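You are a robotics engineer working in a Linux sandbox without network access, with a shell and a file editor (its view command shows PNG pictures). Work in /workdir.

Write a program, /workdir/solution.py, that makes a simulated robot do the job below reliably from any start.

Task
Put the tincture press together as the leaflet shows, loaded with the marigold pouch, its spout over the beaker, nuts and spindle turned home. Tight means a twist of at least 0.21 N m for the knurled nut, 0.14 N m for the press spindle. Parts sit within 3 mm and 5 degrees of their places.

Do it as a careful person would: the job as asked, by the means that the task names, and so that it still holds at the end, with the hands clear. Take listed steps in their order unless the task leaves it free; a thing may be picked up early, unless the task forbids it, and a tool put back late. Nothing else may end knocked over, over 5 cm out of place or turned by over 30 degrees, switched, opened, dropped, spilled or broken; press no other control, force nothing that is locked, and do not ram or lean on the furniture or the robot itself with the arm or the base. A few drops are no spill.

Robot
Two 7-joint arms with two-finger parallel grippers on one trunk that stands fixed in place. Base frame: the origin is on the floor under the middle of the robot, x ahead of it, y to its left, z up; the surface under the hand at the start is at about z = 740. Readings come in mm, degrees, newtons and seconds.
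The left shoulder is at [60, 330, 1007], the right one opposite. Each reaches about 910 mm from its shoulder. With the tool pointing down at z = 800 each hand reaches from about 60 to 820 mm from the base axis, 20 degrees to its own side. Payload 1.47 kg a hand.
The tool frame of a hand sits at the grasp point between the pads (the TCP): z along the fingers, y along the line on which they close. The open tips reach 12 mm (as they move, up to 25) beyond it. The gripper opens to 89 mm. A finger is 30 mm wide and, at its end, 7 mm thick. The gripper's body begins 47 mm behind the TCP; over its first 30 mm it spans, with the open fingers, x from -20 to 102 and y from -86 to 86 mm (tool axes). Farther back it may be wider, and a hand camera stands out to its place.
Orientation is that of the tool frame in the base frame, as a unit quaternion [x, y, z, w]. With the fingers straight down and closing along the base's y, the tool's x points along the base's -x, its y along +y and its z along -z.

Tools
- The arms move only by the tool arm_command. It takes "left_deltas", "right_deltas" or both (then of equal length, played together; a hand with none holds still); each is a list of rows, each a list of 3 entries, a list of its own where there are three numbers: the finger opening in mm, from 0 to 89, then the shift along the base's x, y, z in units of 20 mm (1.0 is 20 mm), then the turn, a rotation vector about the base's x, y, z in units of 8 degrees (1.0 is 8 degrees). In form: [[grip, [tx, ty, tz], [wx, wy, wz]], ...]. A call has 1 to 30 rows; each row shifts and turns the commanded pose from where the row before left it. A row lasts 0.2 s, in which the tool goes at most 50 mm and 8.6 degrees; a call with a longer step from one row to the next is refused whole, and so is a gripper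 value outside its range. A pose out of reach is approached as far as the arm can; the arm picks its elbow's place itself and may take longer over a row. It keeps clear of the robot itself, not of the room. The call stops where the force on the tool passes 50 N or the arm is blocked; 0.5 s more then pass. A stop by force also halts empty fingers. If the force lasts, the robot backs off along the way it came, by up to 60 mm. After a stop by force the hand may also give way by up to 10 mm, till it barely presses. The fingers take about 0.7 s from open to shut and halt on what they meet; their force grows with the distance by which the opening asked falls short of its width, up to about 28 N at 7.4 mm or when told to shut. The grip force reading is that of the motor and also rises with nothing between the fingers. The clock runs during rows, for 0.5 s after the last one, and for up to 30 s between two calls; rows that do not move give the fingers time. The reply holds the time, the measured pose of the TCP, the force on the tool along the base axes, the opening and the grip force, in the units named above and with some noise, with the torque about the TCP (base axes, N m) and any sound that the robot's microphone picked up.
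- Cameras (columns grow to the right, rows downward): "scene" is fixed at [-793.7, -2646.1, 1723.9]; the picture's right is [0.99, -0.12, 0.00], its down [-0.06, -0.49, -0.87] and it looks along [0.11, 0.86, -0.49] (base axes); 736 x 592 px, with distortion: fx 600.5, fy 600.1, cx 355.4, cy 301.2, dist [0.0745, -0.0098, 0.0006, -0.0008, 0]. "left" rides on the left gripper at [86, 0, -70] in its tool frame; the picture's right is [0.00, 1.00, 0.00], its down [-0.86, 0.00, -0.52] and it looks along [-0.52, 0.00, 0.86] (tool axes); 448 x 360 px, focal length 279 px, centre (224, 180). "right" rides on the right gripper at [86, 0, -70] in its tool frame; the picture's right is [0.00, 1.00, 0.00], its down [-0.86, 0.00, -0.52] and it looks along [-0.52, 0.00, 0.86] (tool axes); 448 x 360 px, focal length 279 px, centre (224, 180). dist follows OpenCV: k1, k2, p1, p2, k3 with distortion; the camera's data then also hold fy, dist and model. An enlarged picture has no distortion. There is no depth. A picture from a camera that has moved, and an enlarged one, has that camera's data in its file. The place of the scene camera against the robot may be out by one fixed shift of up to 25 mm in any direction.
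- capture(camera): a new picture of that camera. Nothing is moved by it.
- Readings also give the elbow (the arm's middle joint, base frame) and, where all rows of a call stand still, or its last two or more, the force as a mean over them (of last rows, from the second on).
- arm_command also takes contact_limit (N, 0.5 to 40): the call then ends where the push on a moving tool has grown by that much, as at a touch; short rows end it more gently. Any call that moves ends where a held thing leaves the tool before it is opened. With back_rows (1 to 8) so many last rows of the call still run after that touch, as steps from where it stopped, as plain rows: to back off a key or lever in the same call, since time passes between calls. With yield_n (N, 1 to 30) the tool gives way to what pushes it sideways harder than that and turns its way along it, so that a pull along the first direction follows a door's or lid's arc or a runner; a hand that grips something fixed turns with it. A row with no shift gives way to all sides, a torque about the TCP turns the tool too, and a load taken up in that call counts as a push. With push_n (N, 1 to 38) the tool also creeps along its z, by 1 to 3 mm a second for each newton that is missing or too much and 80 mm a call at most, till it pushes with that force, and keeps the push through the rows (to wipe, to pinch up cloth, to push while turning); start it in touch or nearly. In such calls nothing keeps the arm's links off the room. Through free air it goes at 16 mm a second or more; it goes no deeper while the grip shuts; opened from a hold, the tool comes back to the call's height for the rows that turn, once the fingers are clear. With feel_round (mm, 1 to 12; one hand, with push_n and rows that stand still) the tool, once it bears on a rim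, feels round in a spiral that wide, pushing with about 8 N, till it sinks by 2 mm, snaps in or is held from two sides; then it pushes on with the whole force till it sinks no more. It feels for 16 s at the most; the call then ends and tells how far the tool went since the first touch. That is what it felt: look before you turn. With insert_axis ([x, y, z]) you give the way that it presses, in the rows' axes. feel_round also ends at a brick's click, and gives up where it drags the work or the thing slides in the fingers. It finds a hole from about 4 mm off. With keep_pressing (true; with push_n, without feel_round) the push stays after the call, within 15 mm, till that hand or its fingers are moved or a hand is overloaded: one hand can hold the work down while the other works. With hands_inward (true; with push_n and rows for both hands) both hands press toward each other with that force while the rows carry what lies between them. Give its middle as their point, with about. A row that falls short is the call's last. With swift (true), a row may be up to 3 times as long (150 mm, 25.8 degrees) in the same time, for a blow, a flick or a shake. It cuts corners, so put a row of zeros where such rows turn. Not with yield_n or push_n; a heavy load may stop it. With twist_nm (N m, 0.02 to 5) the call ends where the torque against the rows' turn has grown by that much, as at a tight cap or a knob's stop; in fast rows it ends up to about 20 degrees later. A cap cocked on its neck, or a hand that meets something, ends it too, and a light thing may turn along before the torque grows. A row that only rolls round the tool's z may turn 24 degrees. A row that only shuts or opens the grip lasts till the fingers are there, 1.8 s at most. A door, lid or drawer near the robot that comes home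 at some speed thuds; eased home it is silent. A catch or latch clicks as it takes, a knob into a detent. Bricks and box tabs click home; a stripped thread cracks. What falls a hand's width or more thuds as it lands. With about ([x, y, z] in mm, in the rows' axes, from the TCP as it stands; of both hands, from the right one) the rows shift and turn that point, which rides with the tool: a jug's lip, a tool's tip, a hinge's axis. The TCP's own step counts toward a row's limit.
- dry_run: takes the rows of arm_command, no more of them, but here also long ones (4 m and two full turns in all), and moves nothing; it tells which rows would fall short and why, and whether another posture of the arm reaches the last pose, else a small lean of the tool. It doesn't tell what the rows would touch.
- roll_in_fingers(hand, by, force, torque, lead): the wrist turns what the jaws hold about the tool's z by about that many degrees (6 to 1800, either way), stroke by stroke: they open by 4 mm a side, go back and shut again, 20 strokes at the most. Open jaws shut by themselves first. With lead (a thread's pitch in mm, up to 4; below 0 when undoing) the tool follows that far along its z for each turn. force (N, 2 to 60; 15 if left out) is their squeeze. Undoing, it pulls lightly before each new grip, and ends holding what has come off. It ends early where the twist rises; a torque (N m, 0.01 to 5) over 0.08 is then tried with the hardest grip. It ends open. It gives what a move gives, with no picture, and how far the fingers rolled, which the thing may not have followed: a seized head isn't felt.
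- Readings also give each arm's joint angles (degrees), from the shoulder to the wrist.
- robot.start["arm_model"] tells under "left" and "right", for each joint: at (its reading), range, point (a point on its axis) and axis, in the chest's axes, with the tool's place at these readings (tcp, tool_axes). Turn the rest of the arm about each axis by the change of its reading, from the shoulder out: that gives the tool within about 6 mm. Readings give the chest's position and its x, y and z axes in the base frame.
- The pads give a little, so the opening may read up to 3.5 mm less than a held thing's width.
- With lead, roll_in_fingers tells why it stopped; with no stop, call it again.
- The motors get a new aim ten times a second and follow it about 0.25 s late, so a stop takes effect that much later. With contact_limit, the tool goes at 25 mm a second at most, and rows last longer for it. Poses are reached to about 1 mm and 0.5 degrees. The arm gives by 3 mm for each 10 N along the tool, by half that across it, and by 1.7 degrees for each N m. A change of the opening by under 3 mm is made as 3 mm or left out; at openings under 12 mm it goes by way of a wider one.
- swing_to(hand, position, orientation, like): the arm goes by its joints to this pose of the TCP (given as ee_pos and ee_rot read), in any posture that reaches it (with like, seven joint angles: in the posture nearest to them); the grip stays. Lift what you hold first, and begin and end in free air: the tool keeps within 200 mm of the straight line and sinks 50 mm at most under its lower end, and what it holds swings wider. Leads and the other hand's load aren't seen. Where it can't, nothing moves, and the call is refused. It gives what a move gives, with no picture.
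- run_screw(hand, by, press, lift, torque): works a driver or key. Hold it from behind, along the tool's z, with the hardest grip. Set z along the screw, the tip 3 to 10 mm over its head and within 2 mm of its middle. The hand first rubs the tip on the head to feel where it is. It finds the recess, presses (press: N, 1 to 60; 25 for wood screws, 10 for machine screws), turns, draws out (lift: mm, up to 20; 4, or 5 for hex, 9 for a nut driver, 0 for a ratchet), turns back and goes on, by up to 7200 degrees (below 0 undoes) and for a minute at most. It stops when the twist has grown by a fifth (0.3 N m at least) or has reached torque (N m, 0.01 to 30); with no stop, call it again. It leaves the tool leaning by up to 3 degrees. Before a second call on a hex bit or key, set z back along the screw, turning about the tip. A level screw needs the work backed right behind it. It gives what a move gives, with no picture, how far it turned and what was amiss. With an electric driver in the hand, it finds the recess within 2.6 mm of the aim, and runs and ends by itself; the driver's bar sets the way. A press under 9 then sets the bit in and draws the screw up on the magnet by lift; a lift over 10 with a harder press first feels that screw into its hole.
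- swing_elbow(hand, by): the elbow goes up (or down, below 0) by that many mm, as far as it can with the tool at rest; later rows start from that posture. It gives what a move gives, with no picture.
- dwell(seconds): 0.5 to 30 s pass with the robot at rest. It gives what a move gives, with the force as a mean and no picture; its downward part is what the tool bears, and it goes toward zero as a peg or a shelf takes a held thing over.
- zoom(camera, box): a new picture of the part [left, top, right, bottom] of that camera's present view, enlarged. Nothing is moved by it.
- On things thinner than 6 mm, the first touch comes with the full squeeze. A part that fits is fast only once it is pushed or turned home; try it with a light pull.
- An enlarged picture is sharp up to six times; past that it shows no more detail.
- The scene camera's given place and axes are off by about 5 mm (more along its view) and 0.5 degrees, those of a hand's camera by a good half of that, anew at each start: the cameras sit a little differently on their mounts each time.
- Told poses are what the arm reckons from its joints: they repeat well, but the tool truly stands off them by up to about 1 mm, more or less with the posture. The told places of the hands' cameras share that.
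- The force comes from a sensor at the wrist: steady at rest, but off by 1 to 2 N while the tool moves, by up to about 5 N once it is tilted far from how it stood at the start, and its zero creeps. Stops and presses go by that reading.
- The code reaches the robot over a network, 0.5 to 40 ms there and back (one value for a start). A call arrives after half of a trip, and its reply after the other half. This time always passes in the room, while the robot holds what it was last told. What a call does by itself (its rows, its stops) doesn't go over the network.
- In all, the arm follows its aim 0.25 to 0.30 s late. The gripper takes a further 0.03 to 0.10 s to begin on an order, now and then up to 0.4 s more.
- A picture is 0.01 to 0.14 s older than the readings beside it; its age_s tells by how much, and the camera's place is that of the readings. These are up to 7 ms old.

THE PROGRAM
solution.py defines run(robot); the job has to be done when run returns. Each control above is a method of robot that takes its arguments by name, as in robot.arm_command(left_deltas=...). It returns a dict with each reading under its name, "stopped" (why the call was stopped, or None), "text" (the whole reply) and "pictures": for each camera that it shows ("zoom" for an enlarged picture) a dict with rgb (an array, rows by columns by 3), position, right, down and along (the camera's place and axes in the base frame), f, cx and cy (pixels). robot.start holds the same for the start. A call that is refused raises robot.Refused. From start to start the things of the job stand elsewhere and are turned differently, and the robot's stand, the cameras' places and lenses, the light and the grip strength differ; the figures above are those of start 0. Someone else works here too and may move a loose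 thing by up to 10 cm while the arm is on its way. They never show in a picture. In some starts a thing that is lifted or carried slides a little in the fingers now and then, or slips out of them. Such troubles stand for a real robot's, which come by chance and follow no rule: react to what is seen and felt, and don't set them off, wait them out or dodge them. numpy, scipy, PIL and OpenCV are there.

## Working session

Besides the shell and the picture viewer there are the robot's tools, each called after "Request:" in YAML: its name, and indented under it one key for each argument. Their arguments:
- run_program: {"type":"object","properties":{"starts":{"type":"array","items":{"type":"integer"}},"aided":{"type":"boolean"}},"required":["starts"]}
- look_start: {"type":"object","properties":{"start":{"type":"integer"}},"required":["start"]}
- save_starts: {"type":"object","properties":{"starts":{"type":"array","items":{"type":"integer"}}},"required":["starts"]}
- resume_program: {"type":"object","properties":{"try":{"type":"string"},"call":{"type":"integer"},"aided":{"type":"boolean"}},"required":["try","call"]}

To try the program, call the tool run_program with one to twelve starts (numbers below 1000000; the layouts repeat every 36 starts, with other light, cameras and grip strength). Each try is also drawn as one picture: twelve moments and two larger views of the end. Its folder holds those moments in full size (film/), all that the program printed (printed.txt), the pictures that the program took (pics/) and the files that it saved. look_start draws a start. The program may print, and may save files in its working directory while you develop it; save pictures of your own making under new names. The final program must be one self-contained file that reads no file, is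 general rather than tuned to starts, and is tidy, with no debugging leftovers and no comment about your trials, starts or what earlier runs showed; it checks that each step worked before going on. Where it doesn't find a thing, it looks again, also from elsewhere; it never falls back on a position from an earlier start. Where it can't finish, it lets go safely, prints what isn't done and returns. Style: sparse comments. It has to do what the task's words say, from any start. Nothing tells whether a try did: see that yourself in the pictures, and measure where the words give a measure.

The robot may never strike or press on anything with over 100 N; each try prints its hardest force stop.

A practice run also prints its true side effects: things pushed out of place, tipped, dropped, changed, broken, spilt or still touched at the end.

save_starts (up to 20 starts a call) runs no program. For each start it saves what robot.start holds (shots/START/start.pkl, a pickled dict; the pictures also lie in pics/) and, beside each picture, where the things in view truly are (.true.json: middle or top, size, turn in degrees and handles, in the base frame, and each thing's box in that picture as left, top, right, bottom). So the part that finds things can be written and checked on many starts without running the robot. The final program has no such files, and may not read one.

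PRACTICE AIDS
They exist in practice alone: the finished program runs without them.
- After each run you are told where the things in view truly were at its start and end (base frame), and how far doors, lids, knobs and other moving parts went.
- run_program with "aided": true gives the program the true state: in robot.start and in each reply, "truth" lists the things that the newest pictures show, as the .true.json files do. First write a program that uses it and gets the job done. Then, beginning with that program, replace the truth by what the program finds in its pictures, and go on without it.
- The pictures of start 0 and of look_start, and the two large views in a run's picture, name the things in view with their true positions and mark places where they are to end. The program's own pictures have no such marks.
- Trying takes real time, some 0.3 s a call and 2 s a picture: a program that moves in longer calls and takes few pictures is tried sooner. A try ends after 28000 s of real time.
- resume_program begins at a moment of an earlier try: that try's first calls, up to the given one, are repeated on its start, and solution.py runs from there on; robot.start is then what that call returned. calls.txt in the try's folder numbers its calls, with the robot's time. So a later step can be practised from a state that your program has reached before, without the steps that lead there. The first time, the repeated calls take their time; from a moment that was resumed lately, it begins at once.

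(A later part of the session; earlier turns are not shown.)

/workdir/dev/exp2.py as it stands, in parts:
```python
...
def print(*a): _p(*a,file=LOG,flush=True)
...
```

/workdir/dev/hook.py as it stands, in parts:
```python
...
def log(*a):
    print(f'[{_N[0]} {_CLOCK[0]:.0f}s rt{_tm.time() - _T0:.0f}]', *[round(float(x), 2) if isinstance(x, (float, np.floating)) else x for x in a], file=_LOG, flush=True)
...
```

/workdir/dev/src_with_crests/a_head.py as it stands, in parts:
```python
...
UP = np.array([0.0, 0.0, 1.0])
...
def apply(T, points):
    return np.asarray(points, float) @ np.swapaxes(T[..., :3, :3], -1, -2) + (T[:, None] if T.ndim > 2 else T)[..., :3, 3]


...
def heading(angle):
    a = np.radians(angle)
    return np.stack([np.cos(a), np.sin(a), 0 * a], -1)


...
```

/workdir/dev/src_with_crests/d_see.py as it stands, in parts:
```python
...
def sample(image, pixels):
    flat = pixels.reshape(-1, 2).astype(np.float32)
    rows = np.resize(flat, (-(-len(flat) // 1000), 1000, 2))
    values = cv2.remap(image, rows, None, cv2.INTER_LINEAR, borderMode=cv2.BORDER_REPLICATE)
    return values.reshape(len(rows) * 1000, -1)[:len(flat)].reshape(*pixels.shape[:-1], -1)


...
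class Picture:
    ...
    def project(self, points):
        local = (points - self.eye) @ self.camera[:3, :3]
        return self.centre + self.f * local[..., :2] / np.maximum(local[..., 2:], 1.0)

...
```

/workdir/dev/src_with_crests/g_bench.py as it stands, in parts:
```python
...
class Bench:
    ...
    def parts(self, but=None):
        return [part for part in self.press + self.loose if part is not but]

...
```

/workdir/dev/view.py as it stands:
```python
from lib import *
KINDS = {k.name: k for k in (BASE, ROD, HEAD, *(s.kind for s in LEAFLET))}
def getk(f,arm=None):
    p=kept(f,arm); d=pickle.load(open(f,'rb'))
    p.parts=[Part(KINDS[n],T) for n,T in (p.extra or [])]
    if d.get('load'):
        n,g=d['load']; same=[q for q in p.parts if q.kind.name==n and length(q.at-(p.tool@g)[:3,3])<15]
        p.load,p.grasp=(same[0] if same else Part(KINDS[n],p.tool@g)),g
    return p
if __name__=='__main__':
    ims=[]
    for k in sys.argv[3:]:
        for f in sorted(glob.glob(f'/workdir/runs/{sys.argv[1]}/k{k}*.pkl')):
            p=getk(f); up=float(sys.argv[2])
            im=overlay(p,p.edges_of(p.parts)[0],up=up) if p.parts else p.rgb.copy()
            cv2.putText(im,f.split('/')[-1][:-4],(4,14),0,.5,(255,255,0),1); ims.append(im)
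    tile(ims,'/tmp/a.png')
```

View /tmp/a.png

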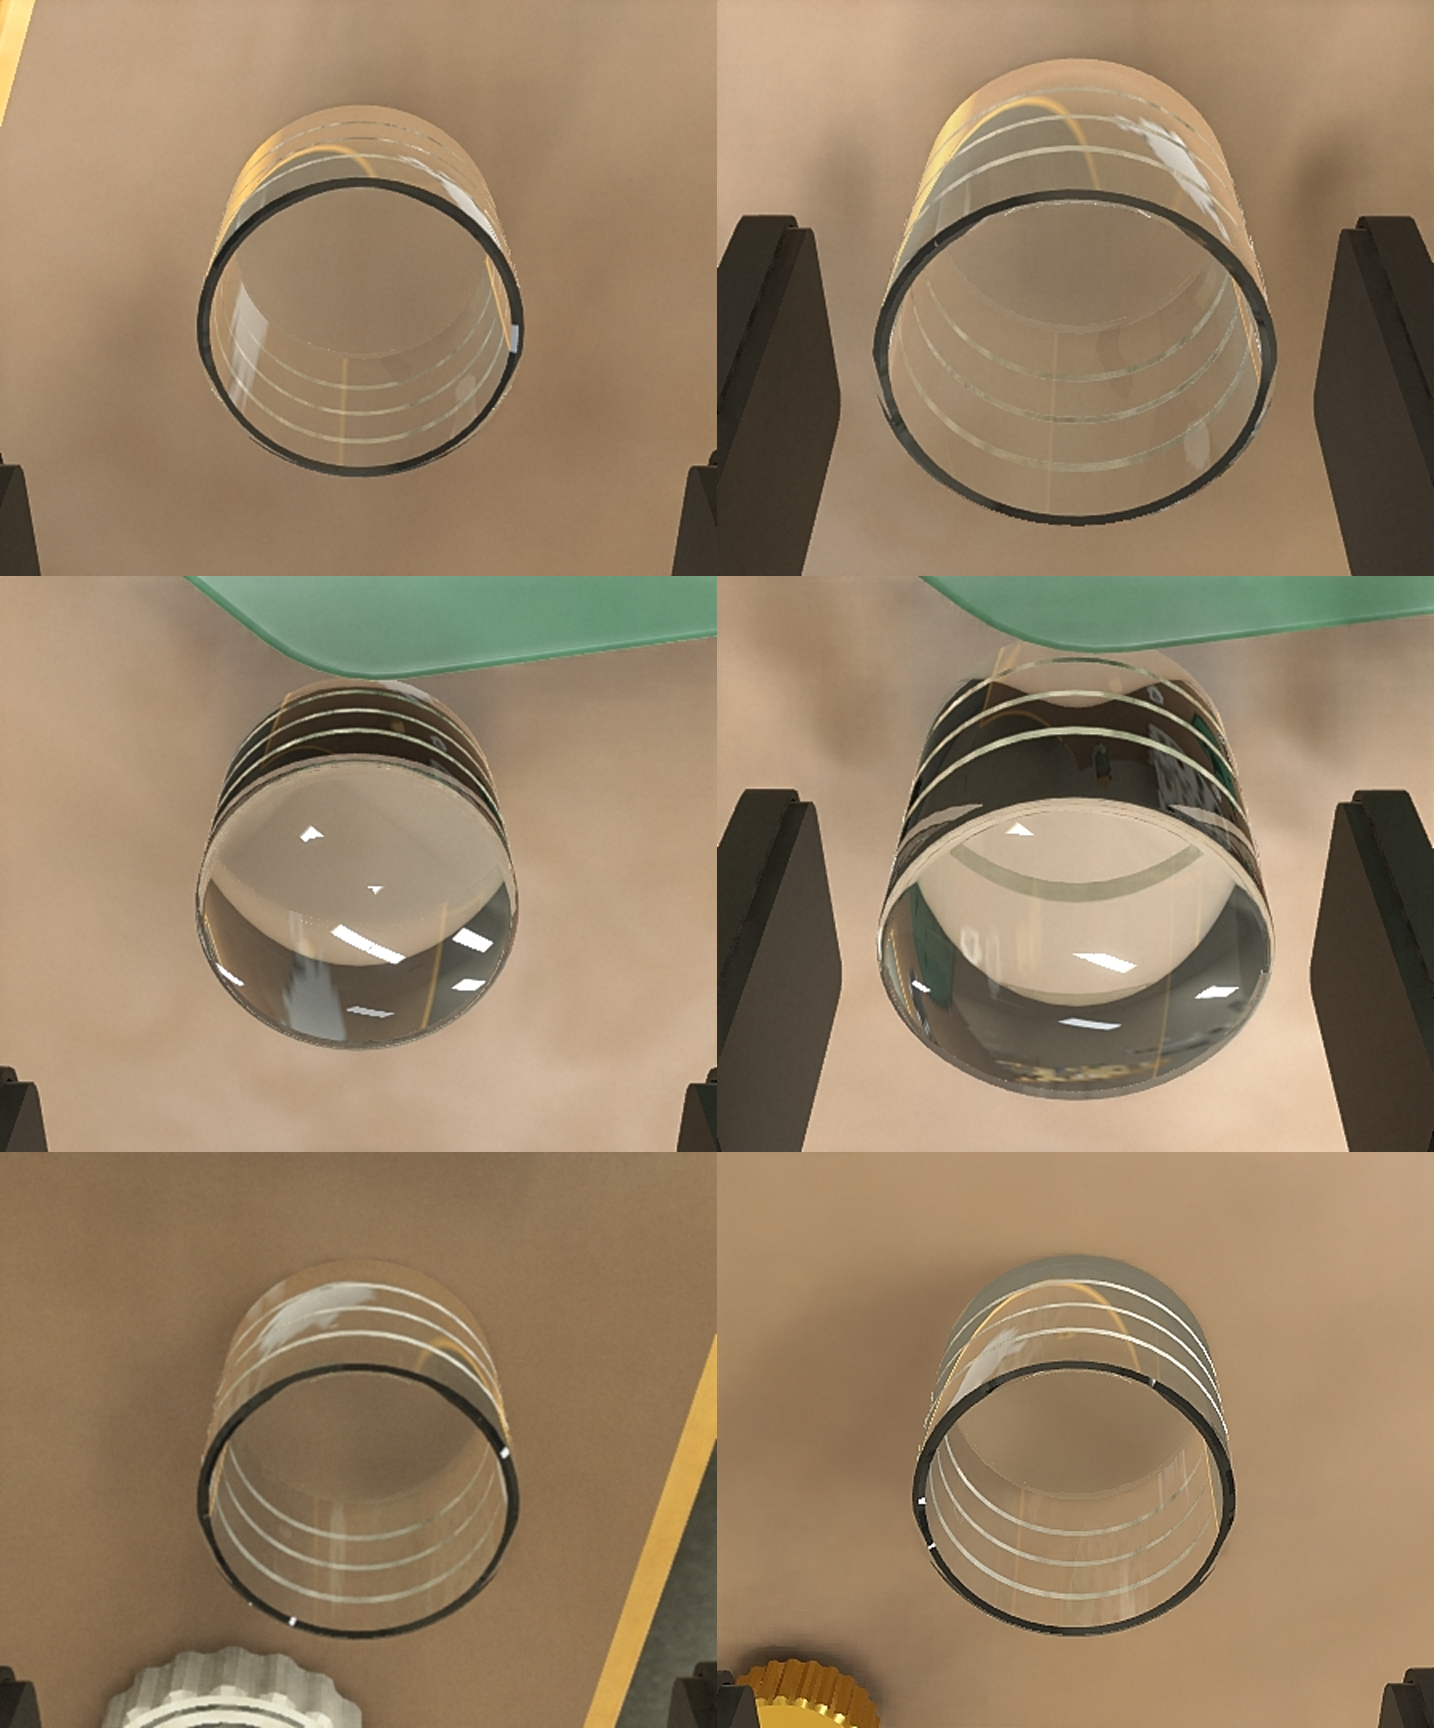

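```bash
cd /workdir/dev && cat > t39.py <<'EOF'
from view import *
out=[]
for f in sorted(glob.glob('/workdir/runs/0[34]*/log.txt')):
    for l in open(f):
        if 'hover beaker' in l:
            n=l[1:].split()[0]; g=glob.glob(f'{f[:-8]}/k*_{n}_hover.pkl')
            if not g: continue
            try: p=getk(g[0])
            except Exception as e: continue
            part=p.parts[0]
            v=[np.median(sample(p.rgb,p.project(apply(part.place,38*UP+r*heading(np.arange(0,360,15)))))) for r in (17,20.2,23.5)]
            out.append((round(v[1]/max(v[2],v[0]),2),f.split('/')[3],v,'LYING' in l, l.split()[5]))
out.sort(); print(len(out),[o[0] for o in out]); [print(o) for o in out[-6:]]
EOF
python t39.py
```

```text
70 [np.float64(0.32), np.float64(0.33), np.float64(0.33), np.float64(0.33), np.float64(0.33), np.float64(0.33), np.float64(0.34), np.float64(0.34), np.float64(0.34), np.float64(0.35), np.float64(0.36), np.float64(0.36), np.float64(0.36), np.float64(0.36), np.float64(0.36), np.float64(0.37), np.float64(0.37), np.float64(0.38), np.float64(0.38), np.float64(0.38), np.float64(0.39), np.float64(0.39), np.float64(0.39), np.float64(0.4), np.float64(0.4), np.float64(0.4), np.float64(0.4), np.float64(0.4), np.float64(0.4), np.float64(0.4), np.float64(0.41), np.float64(0.41), np.float64(0.41), np.float64(0.41), np.float64(0.41), np.float64(0.41), np.float64(0.41), np.float64(0.41), np.float64(0.41), np.float64(0.42), np.float64(0.42), np.float64(0.42), np.float64(0.42), np.float64(0.42), np.float64(0.42), np.float64(0.42), np.float64(0.42), np.float64(0.43), np.float64(0.43), np.float64(0.44), np.float64(0.44), np.float64(0.44), np.float64(0.44), np.float64(0.44), np.float64(0.44), np.float64(0.45), np.float64(0.45), np.float64(0.45), np.float64(0.45), np.float64(0.45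), np.float64(0.46), np.float64(0.46), np.float64(0.46), np.float64(0.46), np.float64(0.46), np.float64(0.46), np.float64(0.47), np.float64(0.47), np.float64(0.48), np.float64(0.87)]
(np.float64(0.46), '046_start43', [np.float64(157.0), np.float64(73.0), np.float64(159.5)], False, '0.75')
(np.float64(0.46), '047_start43', [np.float64(156.0), np.float64(73.5), np.float64(158.5)], False, '0.75')
(np.float64(0.47), '037_start115', [np.float64(162.0), np.float64(75.5), np.float64(162.0)], False, '0.72')
(np.float64(0.47), '043_start27', [np.float64(107.5), np.float64(50.0), np.float64(104.0)], False, '0.66')
(np.float64(0.48), '037_start76', [np.float64(114.0), np.float64(58.0), np.float64(121.0)], False, '0.76')
(np.float64(0.87), '045_start38', [np.float64(120.0), np.float64(125.0), np.float64(143.5)], True, '0.65')
```

```bash
cd /workdir && wc -l src/*.py && cat dev/build.sh && cat src/h_job.py
```

```text
  110 src/a_head.py
  135 src/b_shape.py
  192 src/c_parts.py
  404 src/d_see.py
  176 src/e_arm.py
  160 src/f_plan.py
  154 src/g_bench.py
  506 src/h_job.py
   16 src/i_run.py
 1853 total
#!/bin/bash
# build.sh FILE...: sources + hooks + given dev files; build.sh final: tidy program
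cd /workdir
if [ "$1" = final ]; then cat src/*.py | grep -v '# DEV$' > solution.py
else cat src/*.py dev/hook.py "$@" > solution.py; fi
python -m py_compile solution.py && wc -l solution.py
# ---------------------------------------------------------------- the job

HOVER = 65


def stood_back(tool):
    """The pose from which the camera looks nearly straight down on what was under the fingers."""
    return pose(-50 * heading(yaw_of(tool))) @ tool


class Thread:
    """A threaded part on its way home: where its axis is felt, how far it has to go and how hard it turns."""

    def __init__(self, step, part, home):
        self.step, self.part, self.pivot = step, part, np.array([*part.at[:2], home])
        self.to_go = self.length = step.sink / step.pitch * 360
        self.twists, self.passes, self.best = [], 0, 0.0

    def place(self, angle, ahead=0):
        """The part's pose, turned clockwise by angle, once it has gone on by so many more degrees."""
        return pose(self.pivot + max(self.to_go - ahead, 0) * self.step.pitch / 360 * UP, -angle * UP)

    def done(self):
        # The pads slip over a knurl, and each slow pass draws it up a little more; the margin asked shrinks with them.
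        return self.best > self.step.tight * max(1.3 - 0.04 * self.passes, 1) or self.passes > 24

    def feel(self, twist):
        self.twists.append(twist)
        self.best = max(self.best, np.mean(self.twists[-4:]))
        if sum(twist < 0.1 for twist in self.twists) > 9 or len(self.twists) > 90:
            self.passes += max(self.twists) > 0.15
            self.twists = []

    def stroke(self, arm, sweep):
        """Turns the gripped part clockwise, giving way to side forces and creeping wherever the twist rises."""
        hold, first = inverse(self.place(0)) @ arm.aim, yaw_of(arm.aim)
        angle, slack = 0.0, np.zeros(3)
        for _ in range(600):
            push = arm.force - arm.free_force
            twist = (arm.torque - arm.free_torque + np.cross(arm.tool[:3, 3] - self.pivot, push) / 1000)[2]
            log("  turn", self.to_go, angle, push, round(twist, 3), self.best, self.passes, arm.gap, self.pivot[:2], arm.tool[2, 3], bool(arm.stopped))  # DEV
            if self.twists:
                self.feel(twist)
            else:
                ahead, across = heading(yaw_of(arm.aim)), heading(yaw_of(arm.aim) + 90)
                self.pivot += 0.08 * (push @ across) * across
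                slack += apply(spin(angle), 0.08 * (push @ ahead) * ahead)
            rate, rows = (0.6, 1) if self.twists else (8, 9) if self.to_go > 200 else (1.2, 30)
            steps = [step for step in rate * np.arange(1, rows + 1) if angle + step < sweep + 0.1]
            if self.done() or not steps:
                break
            poses = [self.place(angle + step, step) @ pose(slack) @ hold for step in steps]
            if self.twists:
                arm.play(poses * 3)
            elif not arm.play(poses, twist_nm=0.1):
                self.twists = [0.0] * 4
            gone = wrap(first - angle - yaw_of(arm.aim))
            self.to_go, angle = self.to_go - gone, angle + gone
        self.twists, self.part.place = [], self.place(0)
        arm.grip(self.step.kind.width + 10)


class Job(Bench):
    def __init__(self, robot):
        super().__init__(robot)
        self.threads, self.dropped = {}, set()
        self.taps = itertools.cycle(sorted((tap for tap in grid(span(2, 1), span(2, 1)) if tap.sum() % 2 == 0), key=length)[1:])

    def onto(self, step):
        return next(part for part in self.press if part.kind is step.onto)

    def seat(self, step):
        return self.onto(step).place @ pose(step.seat)

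    def rise(self, step):
        """How far above its seat a part is brought in."""
        return max(step.depth + 25, TABLE + ROD_TOP + 20 - self.seat(step)[2, 3])

    def guides(self, step):
        """The parts that lead the step's part to its seat."""
        if step.onto is not BASE or step.kind is BEAKER:
            return [self.onto(step)]
        return [rod for rod in self.press[1:3] if length((rod.place - self.seat(step))[:2, 3]) < 100]

    def plan(self, step):
        """The part to take, how to carry it, and whether that is to its seat or only to a better place."""
        kind, options = step.kind, []
        for part in [part for part in self.loose if part.kind is kind]:
            if upright(part.place):
                target = Station(self.arms, kind, grips_of(kind)[0], [self.seat(step)], self.prisms(but=part), 9, self.rise(step))
                cost, carry, direct = self.way(part, grips_of(kind), target, self.prisms(but=part))
                options.append((cost, part, carry, direct))
            else:
                cost, carry = self.righting(part)
                options.append((cost + 500, part, carry, False))
        if not options:
            raise Lost(f"no {kind.name} was found")
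        cost, part, carry, direct = min(options, key=lambda option: option[0])
        log("PLAN", kind.name, "direct" if direct else "RELAY", cost, carry.arm.hand, carry.width, tool_angles(carry.source @ carry.hold), tool_angles(carry.target @ carry.hold), carry.source[:3, 3], carry.target[:3, 3], lean_of(carry.source), lean_of(carry.target))  # DEV
        if np.isinf(cost):
            raise Trouble(f"no arm can bring the {kind.name} to its place")
        return part, carry, direct

    def way(self, part, grips, target, prisms):
        """The cost of bringing the part to the target, the first carry, and whether that is the only one."""
        sources = [Station(self.arms, part.kind, grip, [part.place], prisms) for grip in grips]
        carry = best_carry(sources[0], target)
        options = [(carry.cost, carry, True)]
        if carry.cost > 120 and not (part.kind.rack and upright(part.place)):
            for place in self.free_places(part, lean_of(part.place), (part.at + self.press[0].at) / 2 - (100, 0, 0), 80):
                between = [Station(self.arms, part.kind, grip, [place], prisms) for grip in grips]
                carry = min(map(best_carry, sources, between), key=lambda carry: carry.cost)
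                options.append((carry.cost + best_carry(between[0], target).cost + 40, carry, False))
        return min(options, key=lambda option: option[0])

    def righting(self, part):
        """The cost of standing a part up again, in its rack or on the table, and the first carry."""
        kind, grips = part.kind, [waist_grip(part, *waist) for waist in part.kind.waists]
        prisms = np.vstack([self.prisms(but=part), block(0, 1200, -800, 800, TABLE + 2)])
        if kind.rack:
            standing = [other for other in self.loose if upright(other.place)]
            places = [rack.place for rack in self.racks if rack.kind is kind and not any(crowds(rack, other) for other in standing)]
        else:
            places = self.free_places(part, 0, (450, 0.7 * part.at[1], TABLE), 12)
        if not places:
            raise Trouble(f"there is no room to stand the {kind.name} up")
        costs, rests = map(np.array, zip(*(release(part, hold) for hold in grips[0].holds)))
        target = Station(self.arms, kind, grips[0]._replace(holds=rests @ grips[0].holds), places, prisms, 9, kind.lift + 20)
        target.costs += costs[:, None]
        cost, carry, direct = self.way(part, grips, target, prisms)
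        return cost, carry._replace(target=carry.target @ release(part, carry.hold)[1]) if direct else carry

    def free_places(self, part, tilt, near, count):
        """Places on the bare table, not far from near, where the part could rest at this tilt."""
        prisms, corners = self.prisms(but=part), part.shape.corners()
        turns = np.array([part.kind.lying(tilt, yaw, np.zeros(3)) for yaw in range(0, 360 if 10 < tilt < 170 else part.kind.period or 1, 45)])
        spots = self.free_table[self.free_table[:, 3] > length(apply(turns[0], corners)[:, :2]).max() + 15, :3]
        spots = spots[np.argsort(length(spots - near))]
        places = (pose(spots * (1, 1, 0))[:, None] @ turns).reshape(-1, 4, 4)
        free = (place for place in places if gaps(as_balls(apply(place, corners)), prisms).min() > 25)
        return list(itertools.islice(free, 0, 3 * count, 3))

    def follow_press(self, pictures):
        """Makes sure that the press still stands where it did; returns the little by which the pictures shift it."""
        frame = [Part(part.kind, part.place) for part in self.press[:3]]
        score = locate(frame, pictures, self.press[3:] + self.loose)
        log("frame", score, vec(inverse(self.press[0].place) @ frame[0].place)); keep(pictures[0], "frame", frame + self.press[3:])  # DEV
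        if score < 0.2:
            raise Lost("the press is not where it was")
        return frame[0].place @ inverse(self.press[0].place)

    def measure_seat(self, step, carry):
        """Goes through the carry's last stretch with the hand empty; returns the seat as that hand sees it."""
        arm, guides, radius = carry.arm, self.guides(step), max(step.kind.radius + 6, 16)
        over, entry = raised(carry.target, self.rise(step)) @ carry.hold, raised(self.seat(step), step.depth)
        turn, marks = inverse(self.seat(step)) @ carry.target, [apply(entry, grid((-radius, radius), (-radius, radius), (-20, 10)))]
        stands = [stood_back(over)]
        if len(guides) > 1:
            marks = [apply(rod.place, grid((-12, 12), (-12, 12), (ROD_TOP - 20, ROD_TOP + 10))) for rod in guides]
            stands = [stood_back(pose((rod.at - over[:3, 3]) * (1, 1, 0)) @ over) for rod in guides]
        wholes, pictures = [], []
        for stand in stands:
            self.go(arm, stand, afresh=not pictures)
            arm.grip(step.kind.width + 9)
            wholes.append(arm.capture())
            pictures += [arm.close_up(mark) for mark in marks]
        shift = self.follow_press(wholes + pictures)
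        for part in self.press:
            part.place = shift @ part.place
        self.go(arm, raised(self.seat(step) @ turn, step.depth + 25) @ carry.hold)
        pictures += [arm.close_up(mark) for mark in marks]
        seen, others = [Part(guide.kind, guide.place) for guide in guides], [part for part in self.parts() if part not in guides]
        score = min(locate([part], pictures, others, sag=1) for part in seen)
        before, after = (np.array([part.at for part in parts]) for parts in (guides, seen))
        swing = wrap(bearing(after[-1] - after[0]) - bearing(before[-1] - before[0]))
        seat = pose((after - before).mean(0)) @ self.seat(step) @ spin(swing) @ turn
        if step.onto is HEAD:
            seat = seen[0].place @ turn
        log("seat", score, vec(inverse(self.seat(step)) @ seat @ inverse(turn)), seat[:3, 3], length(after[-1] - after[0]), off(seen[0])); [keep(p, "seat", seen + others) for p in pictures]  # DEV
        if score < 0.2:
            raise Lost(f"the seat of the {step.kind.name} is not where it was")
        return seat

    def take(self, part, carry):
        """Grips the part and lifts it; False if it stands so far off that the hold should be chosen anew."""
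        arm, hold, kind, others = carry.arm, carry.hold, part.kind, self.parts(but=part)
        part.place, planned = carry.source, carry.source[:3, 3]
        self.go(arm, raised(part.place @ hold, HOVER), afresh=True)
        arm.grip(carry.width + PLAY)
        pictures = [arm.close_up(part.outline(12))]
        score = locate([part], pictures, others, 9)
        log("hover", kind.name, score, part.at - planned, off(part)); keep(pictures[0], "hover", part)  # DEV
        if kind in self.dropped and self.lies_otherwise(part, score, pictures):
            return False
        if score < 0.3:
            self.loose.remove(part)
            raise Lost(f"the {kind.name} is not where it was")
        if length(part.at - planned) > 7:
            return False
        arm.move([raised(part.place @ hold, 45)])
        if arm.probe(-45, 3.5, (0, 3)):
            if arm.tool[2, 3] > (part.place @ hold)[2, 3] + 2:
                raise Lost(f"something is in the way at the {kind.name}")
            arm.move([raised(arm.aim, 1)])
        pictures.append(arm.close_up(part.outline(5)))
        seen = Part(kind, part.place)
        score = locate([seen], pictures[1:], others, 3)
        log("low", score, seen.at - part.at, off(seen)); keep(pictures[1], "low", seen)  # DEV
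        if score < 0.25 or length(seen.at - part.at) > 3:
            raise Lost(f"the {kind.name} is not where it was")
        refine([part], pictures, others, (1, 1, 1, 0, 0, part.turning), (1.5, 1, 0.6, 0.5))
        arm.grip(carry.width - kind.squeeze)
        if arm.effort < 10:
            arm.grip(arm.opening - 3)
        grasp = inverse(hold)
        grasp[::2, 3] = apply(inverse(arm.tool), part.at)[::2]
        log("grip", arm.gap, arm.effort, arm.force, "grasp", (grasp - inverse(hold))[:3, 3], "y", apply(inverse(arm.tool), part.at)[1] - grasp[1, 3])  # DEV
        if not arm.holds(carry.width):
            arm.grip(carry.width + PLAY)
            raise Lost(f"the fingers missed the {kind.name}")
        self.loose.remove(part)
        arm.load, arm.width, arm.grasp, arm.source = part, carry.width, grasp, part.place
        if arm.probe(kind.lift, 12):
            raise Trouble(f"the {kind.name} is stuck")
        self.check_load(arm)
        return True

    def lies_otherwise(self, part, score, pictures):
        """Whether close pictures show a part that was dropped at another tilt than thought; if so, its pose is put right."""
        kind, others, tilt = part.kind, self.parts(but=part), lean_of(part.place)
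        patch = part.middle + flat_changes(14, 2)[:, :3]
        fits = [(score + 0.1, part)]
        for lie in (0, *kind.lies) if not kind.rack else ():
            if abs(lie - tilt) > 10:
                other = spot_lying(kind, lie, patch, pictures, others, 1.5)
                fits.append((locate([other], pictures, others, 3) + 0.1 * (lie == 0), other))
        log("lies", [(round(float(fit[0]), 2), round(lean_of(fit[1].place))) for fit in fits])  # DEV
        score, best = max(fits, key=lambda fit: fit[0])
        if score > 0.4:
            part.place = best.place
        return abs(lean_of(part.place) - tilt) > 10

    def check_load(self, arm):
        if locate_load(arm, [arm.close_up(arm.load.outline(8))]) < 0.25:
            raise Trouble(f"the {arm.load.kind.name} sits askew in the fingers")

    def let_go(self, arm):
        part, arm.load = arm.load, None
        # Eased off by steps, the pouch drops straight down.
        for play in {POUCH: (-5, -2, 1, 9), PAN: (15,)}.get(part.kind, (9,)):
            arm.grip(arm.width + play)
        return part

    def set_down(self, arm, place):
        """Stands the load on the table or in its rack."""
        kind = arm.load.kind
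        self.go(arm, raised(place, kind.lift + 15) @ inverse(arm.grasp))
        locate_load(arm, [arm.close_up(arm.load.outline(8))])
        if kind.rack and upright(place):
            self.insert(arm, place, kind.rack.prisms(place)[:, -1].max() - place[2, 3])
        else:
            arm.move([raised(place, 25) @ inverse(arm.grasp)])
            arm.probe(-31, 3, (0, 12))
        part = self.let_go(arm)
        part.place = place
        self.loose.append(part)
        arm.move([raised(arm.aim, 45)])

    def mount(self, arm, step, seat):
        """Carries the load to the press and brings it down on its seat."""
        def over_seat(height):
            return raised(seat, height) @ inverse(arm.grasp)

        self.go(arm, stood_back(over_seat(self.rise(step))))
        self.follow_press([arm.capture()])
        self.check_load(arm)
        self.go(arm, over_seat(self.rise(step)))
        if self.rise(step) > step.depth + 25:
            if arm.probe(step.depth + 25 - self.rise(step), 5):
                raise Trouble(f"something is in the way of the {step.kind.name}")
            self.check_load(arm)
        self.insert(arm, seat, step.depth)

    def insert(self, arm, seat, depth):
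        """Brings the load down on the seat; where it stands on a rim or jams, it tries again a little to the side."""
        first = arm.grasp
        for tap in itertools.chain([(0, 0)], itertools.islice(self.taps, 12)):
            arm.settle(pose((*tap, depth + 5)) @ seat @ inverse(arm.grasp), apply(arm.grasp, (0, 0, 0)))
            arm.tare()
            log("  entry", tap, vec(inverse(raised(seat, depth + 5)) @ arm.load.place), off(arm.load))  # DEV
            if self.lower(arm, seat, depth):
                return
            if arm.probe(seat[2, 3] + depth + 15 - arm.load.at[2], 12):
                break
            self.check_load(arm)
            if length(turn_between(first, arm.grasp)) > 5:
                break
        raise Trouble(f"the {arm.load.kind.name} did not go down to its seat")

    def lower(self, arm, seat, depth):
        """Lowers the load, giving way where it rubs; False if it does not reach the seat."""
        def height():
            return arm.load.at[2] - seat[2, 3]

        # A part that spans both rods swings in the fingers before a touch is felt, so it is watched on the way.
        watched = arm.load.kind in (PAN, BAR)
        stops, limit, given, levelled, stalls = [depth - 5, depth - 15] * watched + [-3], 3.0, np.zeros(3), 0, 0
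        for _ in range(18):
            before = height()
            way = next(stop for stop in stops if stop < before - 2) - before
            touched = arm.probe(way, limit - (watched and before > depth - 3), (max(before - depth + 4, 2), 7 * (before + way < 0)))
            log("  down", height(), touched, arm.force - arm.free_force, (arm.load.at - seat[:3, 3])[:2])  # DEV
            if height() < 5.5:
                return True
            stalls, on_rim = (stalls + 1) * (before - height() < 2), height() > depth - 2.5 - 2 * watched
            arm.play([raised(arm.aim, -touched)] * 3)
            push = arm.force - arm.free_force
            log("  stall", height(), push, arm.torque - arm.free_torque)  # DEV
            if watched:
                locate_load(arm, [arm.close_up(arm.load.outline(8))])
            lean, guided = lean_of(arm.load.place) * watched, height() < depth - 12
            if stalls > 3 or levelled + lean > (11 if guided else 2.5):
                break
            if guided and lean > 1.5:
                levelled += lean
                log("  level", lean)  # DEV
                arm.play([turned(arm.aim, np.degrees(np.cross(arm.load.place[:3, 2], UP)), arm.load.at)] * 3, contact_limit=5)
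            elif length(push[:2]) > max(1.2, 0.5 * push[2]) and length(given) < 3:
                aside = np.round(unit(push * (1, 1, 0)))
                given += aside
                arm.play([pose(aside + UP) @ arm.aim] * 2)
            elif push[2] > 0.6 and on_rim:
                break
            elif push[2] > 0.6 and touched:
                limit = min(limit + 1.5, 4.5 if watched else 9)
                arm.play([raised(arm.aim, 2)] * 2)
        return False

    def leave(self, arm, step, seat):
        self.let_go(arm)
        arm.move(list(arm.within_reach(np.array([raised(arm.aim, height) for height in (30, HOVER)]))))
        if not self.confirm(arm, step.kind, raised(seat, -step.sink)):
            raise Lost(f"the {step.kind.name} does not sit in its place")

    def confirm(self, arm, kind, home):
        """Counts a part as mounted if the hand over its home, or else a little aside, sees it there."""
        pictures = []
        for aside in (False, True):
            if aside:
                self.go(arm, stood_back(raised(arm.aim, 40)))
            part = Part(kind, home)
            pictures.append(arm.close_up(part.outline(8)))
            score = locate([part], pictures, self.parts(), 3, len(pictures) - 1)
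            log("LEFT", part.kind.name, score, vec(inverse(home) @ part.place), off(part)); keep(pictures[-1], "left", [part, *self.press])  # DEV
            if score > 0.3 and length(part.at - home[:3, 3]) < 4.5:
                self.press.append(part)
                return True
        return False

    def found_seated(self, step):
        """Looks whether a part that is nowhere on the table has got to its seat after all."""
        seat = self.seat(step)
        station = Station(self.arms, step.kind, grips_of(step.kind)[0], [seat], self.prisms(), 9, self.rise(step))
        carry = best_carry(station, station)
        self.go(carry.arm, raised(carry.target @ carry.hold, HOVER), afresh=True)
        carry.arm.grip(carry.width + PLAY)
        return self.confirm(carry.arm, step.kind, seat if step.pitch else raised(seat, -step.sink))

    def fit(self, step):
        """Puts the step's part in its place; a threaded one stays in the hand."""
        if step.onto is HEAD:
            self.find_head()
        if step.kind in self.missing() and self.found_seated(step):
            return None
        for _ in range(6):
            part, carry, direct = self.plan(step)
            seat = self.measure_seat(step, carry) if direct else None
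            if not self.take(part, carry):
                continue
            if direct:
                self.mount(carry.arm, step, seat)
                return None if step.pitch else self.leave(carry.arm, step, seat)
            self.set_down(carry.arm, carry.target)
            if 20 < lean_of(carry.target) < 80:
                self.loose.remove(part)
            if not upright(carry.source):
                self.survey(self.overviews())
        raise Trouble(f"the {step.kind.name} could not be taken")

    def thread_of(self, step):
        if step not in self.threads:
            self.threads[step] = Thread(step, self.press[-1], self.seat(step)[2, 3] - step.sink)
        return self.threads[step]

    def start_thread(self, arm, step):
        """Gives the part that has just been set on its thread a first turn before letting go of it."""
        part, arm.load = arm.load, None
        tools = np.array([turned(arm.aim, -angle * UP, part.at) for angle in range(10, 190, 10)])
        free = np.isfinite(strain(arm, tools, part.kind.width + 10, self.prisms(), 35))
        self.press.append(part)
        arm.grip(0)
        self.thread_of(step).stroke(arm, 10 * np.argmin([*free, False]))
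        arm.move([raised(arm.aim, 35)])

    def screw(self, step):
        """Turns the part that was fitted last clockwise, stroke by stroke, till it is tight."""
        for arm in self.arms:
            if arm.load:
                self.start_thread(arm, step)
        thread, part, kind = self.thread_of(step), self.press[-1], step.kind
        arm, start, sweep = best_stroke(self.arms, Part(kind, pose(thread.pivot)), self.prisms(but=part))
        hold = pose(-thread.pivot) @ start
        self.go(arm, raised(thread.place(0) @ hold, 35), afresh=True)
        arm.grip(kind.width + 10)
        seen, pictures = Part(kind, thread.place(0)), [arm.close_up(part.outline(12))]
        score, first = locate([seen], pictures, self.parts(but=part), 6), 0
        lean = seen.at - thread.place(0)[:3, 3]
        log("SCREW", arm.hand, tool_angles(start), sweep, score, lean, off(seen)); keep(pictures[0], "screw", [seen, *self.press[:-1]])  # DEV
        if score < 0.25:
            raise Trouble(f"the {kind.name} does not sit on its thread")
        if length(lean) < 3.5:
            thread.pivot += lean
        else:
            # Fingers that close along the lean set it upright.
            first = min(range(0, sweep, 10), key=lambda angle: abs(lean @ heading(yaw_of(start) - angle)))
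            arm.grip(kind.width + 20)
        self.go(arm, raised(thread.place(first) @ hold, 30))
        if arm.probe(-30, 4):
            raise Trouble(f"the fingers can't get round the {kind.name}")
        for _ in range(120):
            arm.tare()
            arm.grip(0)
            if not arm.holds(kind.width):
                raise Trouble(f"the fingers missed the {kind.name}")
            thread.stroke(arm, sweep - first)
            if thread.done():
                log("TIGHT", kind.name, thread.best, thread.passes, thread.to_go)  # DEV
                if thread.best < step.tight:
                    print(f"The fingers slip over the {kind.name} at {thread.best:.2f} N m; it may not be tight.")
                return arm.move([raised(arm.aim, 35)])
            if thread.to_go < -600 and not thread.passes:
                thread.to_go = thread.length
                break
            back, first = (yaw_of(start) - yaw_of(arm.aim) + 30) % 360 - 30, 0
            arm.move([thread.place(angle) @ hold for angle in np.linspace(back, 0, 2 + int(abs(back) / 8.3))[1:]])
        raise Trouble(f"the {kind.name} does not get tight")

    def find_head(self):
        """Measures how the square on top of the spindle is turned."""
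        self.press = [part for part in self.press if part.kind is not HEAD]
        spindle = next(part for part in self.press if part.kind is SPINDLE)
        head, arm, pictures = Part(HEAD, raised(spindle.place, 99)), min(self.arms, key=lambda arm: arm.aim[2, 3]), []
        out = bearing(head.at - arm.shoulder)
        for yaw in (out - 70, out + 70):
            self.go(arm, tool_pose(head.at + 75 * UP - 25 * heading(yaw), yaw, 15))
            pictures.append(arm.close_up(head.outline(12)))
        locate([spindle], pictures, self.parts(), sag=1)
        head.place = raised(spindle.place, 99)
        face(head, pictures, 0.4)
        refine([head], pictures, self.parts(), (0.3, 0.3, 0.3, 0, 0, 3), (0.8, 0.5, 0.4))
        log("HEAD", rating([head], pictures, self.parts()), yaw_of(head.place), off(spindle)); [keep(p, "head", [spindle, head]) for p in pictures]  # DEV
        self.press.append(head)

    def withdraw(self, arm):
        """Frees a hand: it rises slowly till it is clear, and puts back what it holds."""
        if not arm.load:
            arm.grip(max(arm.opening, arm.gap + 8 * (arm.opening < arm.gap - 1)))
        lowest = arm.load.at[2] if arm.load else arm.tool[2, 3] - 25
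        at_press = any(length((arm.tool[:3, 3] - base.at)[:2]) < 130 for base in self.press[:1])
        if arm.probe(max(0, (TABLE + ROD_TOP + 20 if at_press else TABLE + 60) - lowest), 12) and arm.load:
            self.loose.append(self.let_go(arm))
            self.withdraw(arm)
            raise Lost(f"the {self.loose[-1].kind.name} was let go where it stuck")
        if arm.load:
            self.set_down(arm, arm.source)

    def persist(self, action, step):
        """Does the action; after trouble it frees the hands, looks anew if need be, and begins again."""
        trouble = None
        for _ in range(8):
            try:
                if trouble:
                    for arm in self.arms:
                        self.withdraw(arm)
                    if isinstance(trouble, Lost):
                        self.dropped.add(step.kind)
                        self.survey(self.overviews())
                return action(step)
            except (Trouble, self.robot.Refused) as new:
                log("TROUBLE", repr(new), [a.tool[:3, 3] for a in self.arms], truth_of(step.kind))  # DEV
                trouble = new
        raise trouble

    def unload(self, arm):
        """Lowers what a hand still holds till it rests on something, and lets go."""
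        if arm.load:
            arm.probe(TABLE - 5 - arm.load.at[2], 3)
            self.loose.append(self.let_go(arm))
            self.withdraw(arm)

    def clear_hands(self):
        for action, arm in itertools.product((self.withdraw, self.unload, self.park), self.arms):
            try:
                action(arm)
            except (Trouble, self.robot.Refused) as trouble:
                print(f"While putting the {arm.hand} hand away: {trouble}.")
```

```bash
cd /workdir && cat src/i_run.py && cat dev/e12.py && cat dev/go.py && cat dev/hook.py
```

```text
def run(robot):
    job, steps = Job(robot), list(LEAFLET)
    try:
        job.get_ready()
        while steps:
            job.persist(job.fit, steps[0])
            if steps[0].pitch:
                job.persist(job.screw, steps[0])
            del steps[0]
        print("The press is put together.")
    except (Trouble, robot.Refused) as trouble:
        print(f"Stopped: {trouble}. Not done: {', '.join(step.kind.name for step in steps)}.")
    finally:
        job.clear_hands()
import traceback
LIMIT = 3300
def run(robot):
    job = Job(Spy(robot))
    try:
        job.get_ready()
        for step in LEAFLET[:5]: job.persist(job.fit, step)
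        save_state(job, 5)
        pouch = job.press[-1]; pan = next(p for p in job.press if p.kind is PAN)
        station = Station(job.arms, POUCH, pinch(0, 42.3, [(np.eye(4), 0)]), [pouch.place], job.prisms(but=pouch), 0, HOVER)
        carry = best_carry(station, station); arm = carry.arm; hold = pose(-pouch.at) @ carry.source @ carry.hold
        log('HOLD', arm.hand, carry.cost, tool_angles(hold))
        rng = np.random.default_rng(int(pouch.at[0]))
        def look():
            job.go(arm, stood_back(pose(pan.at * (1, 1, 0) + (pouch.at[2] + HOVER) * UP) @ hold)); arm.grip(0)
            pictures = [arm.close_up(np.vstack([pan.outline(3), pouch.outline(3)]))]
            s = [locate([p], pictures, job.parts(), 3) for p in (pan, pouch)]
            keep(pictures[0], 'centre', [pan, pouch])
            log('LOOK', np.array(s), (pouch.at - pan.at)[:2], off(pouch), off(pan), truth_of(BASKET))
            return (pouch.at - pan.at) * (1, 1, 0)
        miss = look()
        for k in range(16):
            goal = 2.2 * heading(rng.uniform(0, 360)) * (k % 2)
            limit = ('d1', 'd2', 'p2', 'p4')[k // 2 % 4]
            arm.move([raised(pose(pouch.at) @ hold, 20)]); arm.tare()
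            touched = arm.probe(-24, 2, (0, 8)); opt = {}
            if limit[0] == 'd': arm.play([raised(arm.aim, -int(limit[1]))] * 3)
            else: opt = dict(push_n=int(limit[1])); arm.play([arm.aim] * 5, **opt)
            f0 = arm.force - arm.free_force; t0 = arm.tool[:3, 3].copy()
            shift = goal - miss
            arm.play([pose(shift * f) @ arm.aim for f in (0.33, 0.67, 1, 1, 1, 1)], **opt); f1 = arm.force - arm.free_force; t1 = arm.tool[:3, 3].copy()
            arm.move([raised(arm.aim, 20)])
            new = look()
            log('DRAG', limit, touched, 'z', t0[2] - (pose(pouch.at) @ hold)[2, 3], 'asked', shift[:2], 'tool', (t1 - t0)[:2], 'moved', (new - miss)[:2], f0, f1)
            miss = new
    except Exception:
        log('FAIL', traceback.format_exc())
    job.clear_hands()
import traceback
def run(robot):
    job = Job(Spy(robot))
    try:
        if RESUME: load_state(job, RESUME)
        else: job.get_ready()
        for k, step in enumerate(LEAFLET):
            if not FIRST <= k < STEPS: continue
            if not (RESUME and k == FIRST and SCREW_ONLY):
                save_state(job, k)
                job.persist(job.fit, step)
            if step.pitch:
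                save_state(job, f'{k}s')
                job.persist(job.screw, step)
        save_state(job, STEPS)
    except Exception:
        log('FAIL', traceback.format_exc())
    job.clear_hands()
    import resource; log('done', resource.getrusage(0).ru_maxrss // 1024, 'MB', _tm.process_time(), 's cpu')
STEPS = 13; FIRST = 0; RESUME = None; SCREW_ONLY = False
# ---- development hooks
import pickle as _pk, time as _tm
_LOG = open('log.txt', 'w'); _T0 = _tm.time(); _CLOCK = [0.0]; _N = [0]
np.set_printoptions(suppress=True, precision=2, linewidth=200)
def log(*a):
    print(f'[{_N[0]} {_CLOCK[0]:.0f}s rt{_tm.time() - _T0:.0f}]', *[round(float(x), 2) if isinstance(x, (float, np.floating)) else x for x in a], file=_LOG, flush=True)
LIMIT = 7500
class Spy:
    def __init__(s, robot): s.robot = robot; s.start = robot.start; s.Refused = robot.Refused; s.truth = robot.start.get('truth'); s.last = robot.start; _SPY.append(s); s.fill()
    def fill(s):
        if 'left' in s.start.get('pictures', {}) and 'arm_model' in s.start: return
        old = _pk.load(open('/workdir/shots/0/start.pkl', 'rb'))
        s.start = {**{k: v for k, v in old.items() if k != 'pictures'}, **s.start, 'pictures': {h: s.capture(camera=h)['pictures'][h] for h in ('left', 'right')}}
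    def __getattr__(s, name):
        def call(**kw):
            if _tm.time() - _T0 > LIMIT: raise RuntimeError('dev time limit')
            r = getattr(s.robot, name)(**kw); _N[0] += 1
            if 'clock' in r: _CLOCK[0] = r['clock']
            if r.get('truth'):
                s.truth = r['truth']
                for t in s.truth:
                    if t['tilt'] > 9 and t['name'] != 'leaflet': _ODD[t['name']] = (t['centre'], t['tilt'], t['yaw'])
            if 'left_elbow' in r: s.last = r
            if 'out of reach' in r['text']: log('REACH', [l for l in r['text'].split('\n') if 'out of reach' in l])
            if r.get('stopped') and 'as much as was asked' not in r['stopped']: log('STOP', r['stopped'][:110])
            for l in r['text'].split('\n'):
                if 'sound' in l or 'heard' in l or 'microphone' in l: log('SOUND', l)
            return r
        return call
_K = [0]; _ODD = {}
def odd_things():
    d = dict(_ODD); _ODD.clear(); return d
def truth_of(kind): return [(t["centre"], t["tilt"]) for t in _SPY[-1].truth or [] if kind.name in t["name"]]
def keep(p, tag, extra=None):
    _K[0] += 1
    if isinstance(extra, Part): extra = [extra]
    if isinstance(extra, list): extra = [(q.kind.name, q.place) for q in extra]
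    _pk.dump(dict(png=cv2.imencode('.png', p.rgb)[1], f=p.f, centre=p.centre, told=p.tool @ p.arm.camera, tool=p.tool, gap=p.gap0, hand=p.arm.hand,
                  mount=p.arm.mount, camera=p.arm.camera, extra=extra, tint=p.arm.table_tint, load=p.load and (p.load.kind.name, p.grasp)), open(f'k{_K[0]:03d}_{_N[0]}_{tag}.pkl', 'wb'))
_pinit = Picture.__init__
def _pi(s, data, arm): _pinit(s, data, arm); s.gap0 = arm.gap
Picture.__init__ = _pi
def vec(T): return np.r_[T[:3, 3], Rotation.from_matrix(T[:3, :3]).as_rotvec(degrees=True)]
_SPY = []
def off(part):
    L = [t for t in _SPY[-1].truth or [] if part.kind.name in t['name']]
    if not L: return ''
    t = min(L, key=lambda t: length(np.array(t['centre'][:2]) - part.at[:2]))
    if not upright(part.place) or t['tilt'] > 20:
        c = part.shape.corners(); mid = apply(part.place, (c.min(0) + c.max(0)) / 2); t = min(L, key=lambda t: length(np.array(t['centre']) - mid))
        return f"LYING err {(mid - t['centre']).round(1)} tilt {t['tilt']}/{lean_of(part.place):.1f} yaw {t['yaw']}/{bearing(part.place[:3, 2]):.0f} centre {t['centre']}"
    at = np.array([*t['centre'][:2], t['foot_top_z'][0]]); yaw = t['yaw'] + 90 * (part.kind in (PAN, BAR))
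    if part.kind is PAN: at = at + 10.3 * heading(yaw)
    return f"ERR {(part.at - at).round(1)} yaw {wrap(yaw_of(part.place) - yaw, part.kind.period) if part.kind.period else yaw:.1f} tilt {t['tilt']}/{lean_of(part.place):.1f} true {at.round(1)}"
def save_state(job, tag):
    S = dict(press=[(p.kind.name, p.place) for p in job.press], loose=[(p.kind.name, p.place) for p in job.loose], fixtures=job.fixtures, free_table=job.free_table, racks=[(p.kind.name, p.place) for p in job.racks], surveys=job.surveys,
             arms=[dict(mount=a.mount, table_tint=a.table_tint, camera=a.camera, focal=a.focal, frame=a.frame, aim=a.aim, opening=a.opening, shoulder=a.shoulder, grasp=a.grasp, width=a.width, source=a.source, load=a.load and a.load.kind.name) for a in job.arms])
    _pk.dump(S, open(f'state_{tag}_{_N[0]}.pkl', 'wb'))
KINDS = {k.name: k for k in (BASE, ROD, HEAD, *(s.kind for s in LEAFLET))}
def load_state(job, f):
    S = _pk.load(open(f, 'rb'))
    job.press, job.loose = ([Part(KINDS[n], T) for n, T in S[k]] for k in ('press', 'loose'))
    job.racks = [Part(KINDS[n], T) for n, T in S.get('racks', [])]
    job.fixtures, job.free_table, job.surveys = S['fixtures'], S['free_table'], S['surveys']
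    for a, d in zip(job.arms, S['arms']):
        a.__dict__.update(d)
        if a.load: a.load = Part(KINDS[a.load], a.tool @ a.grasp)
```

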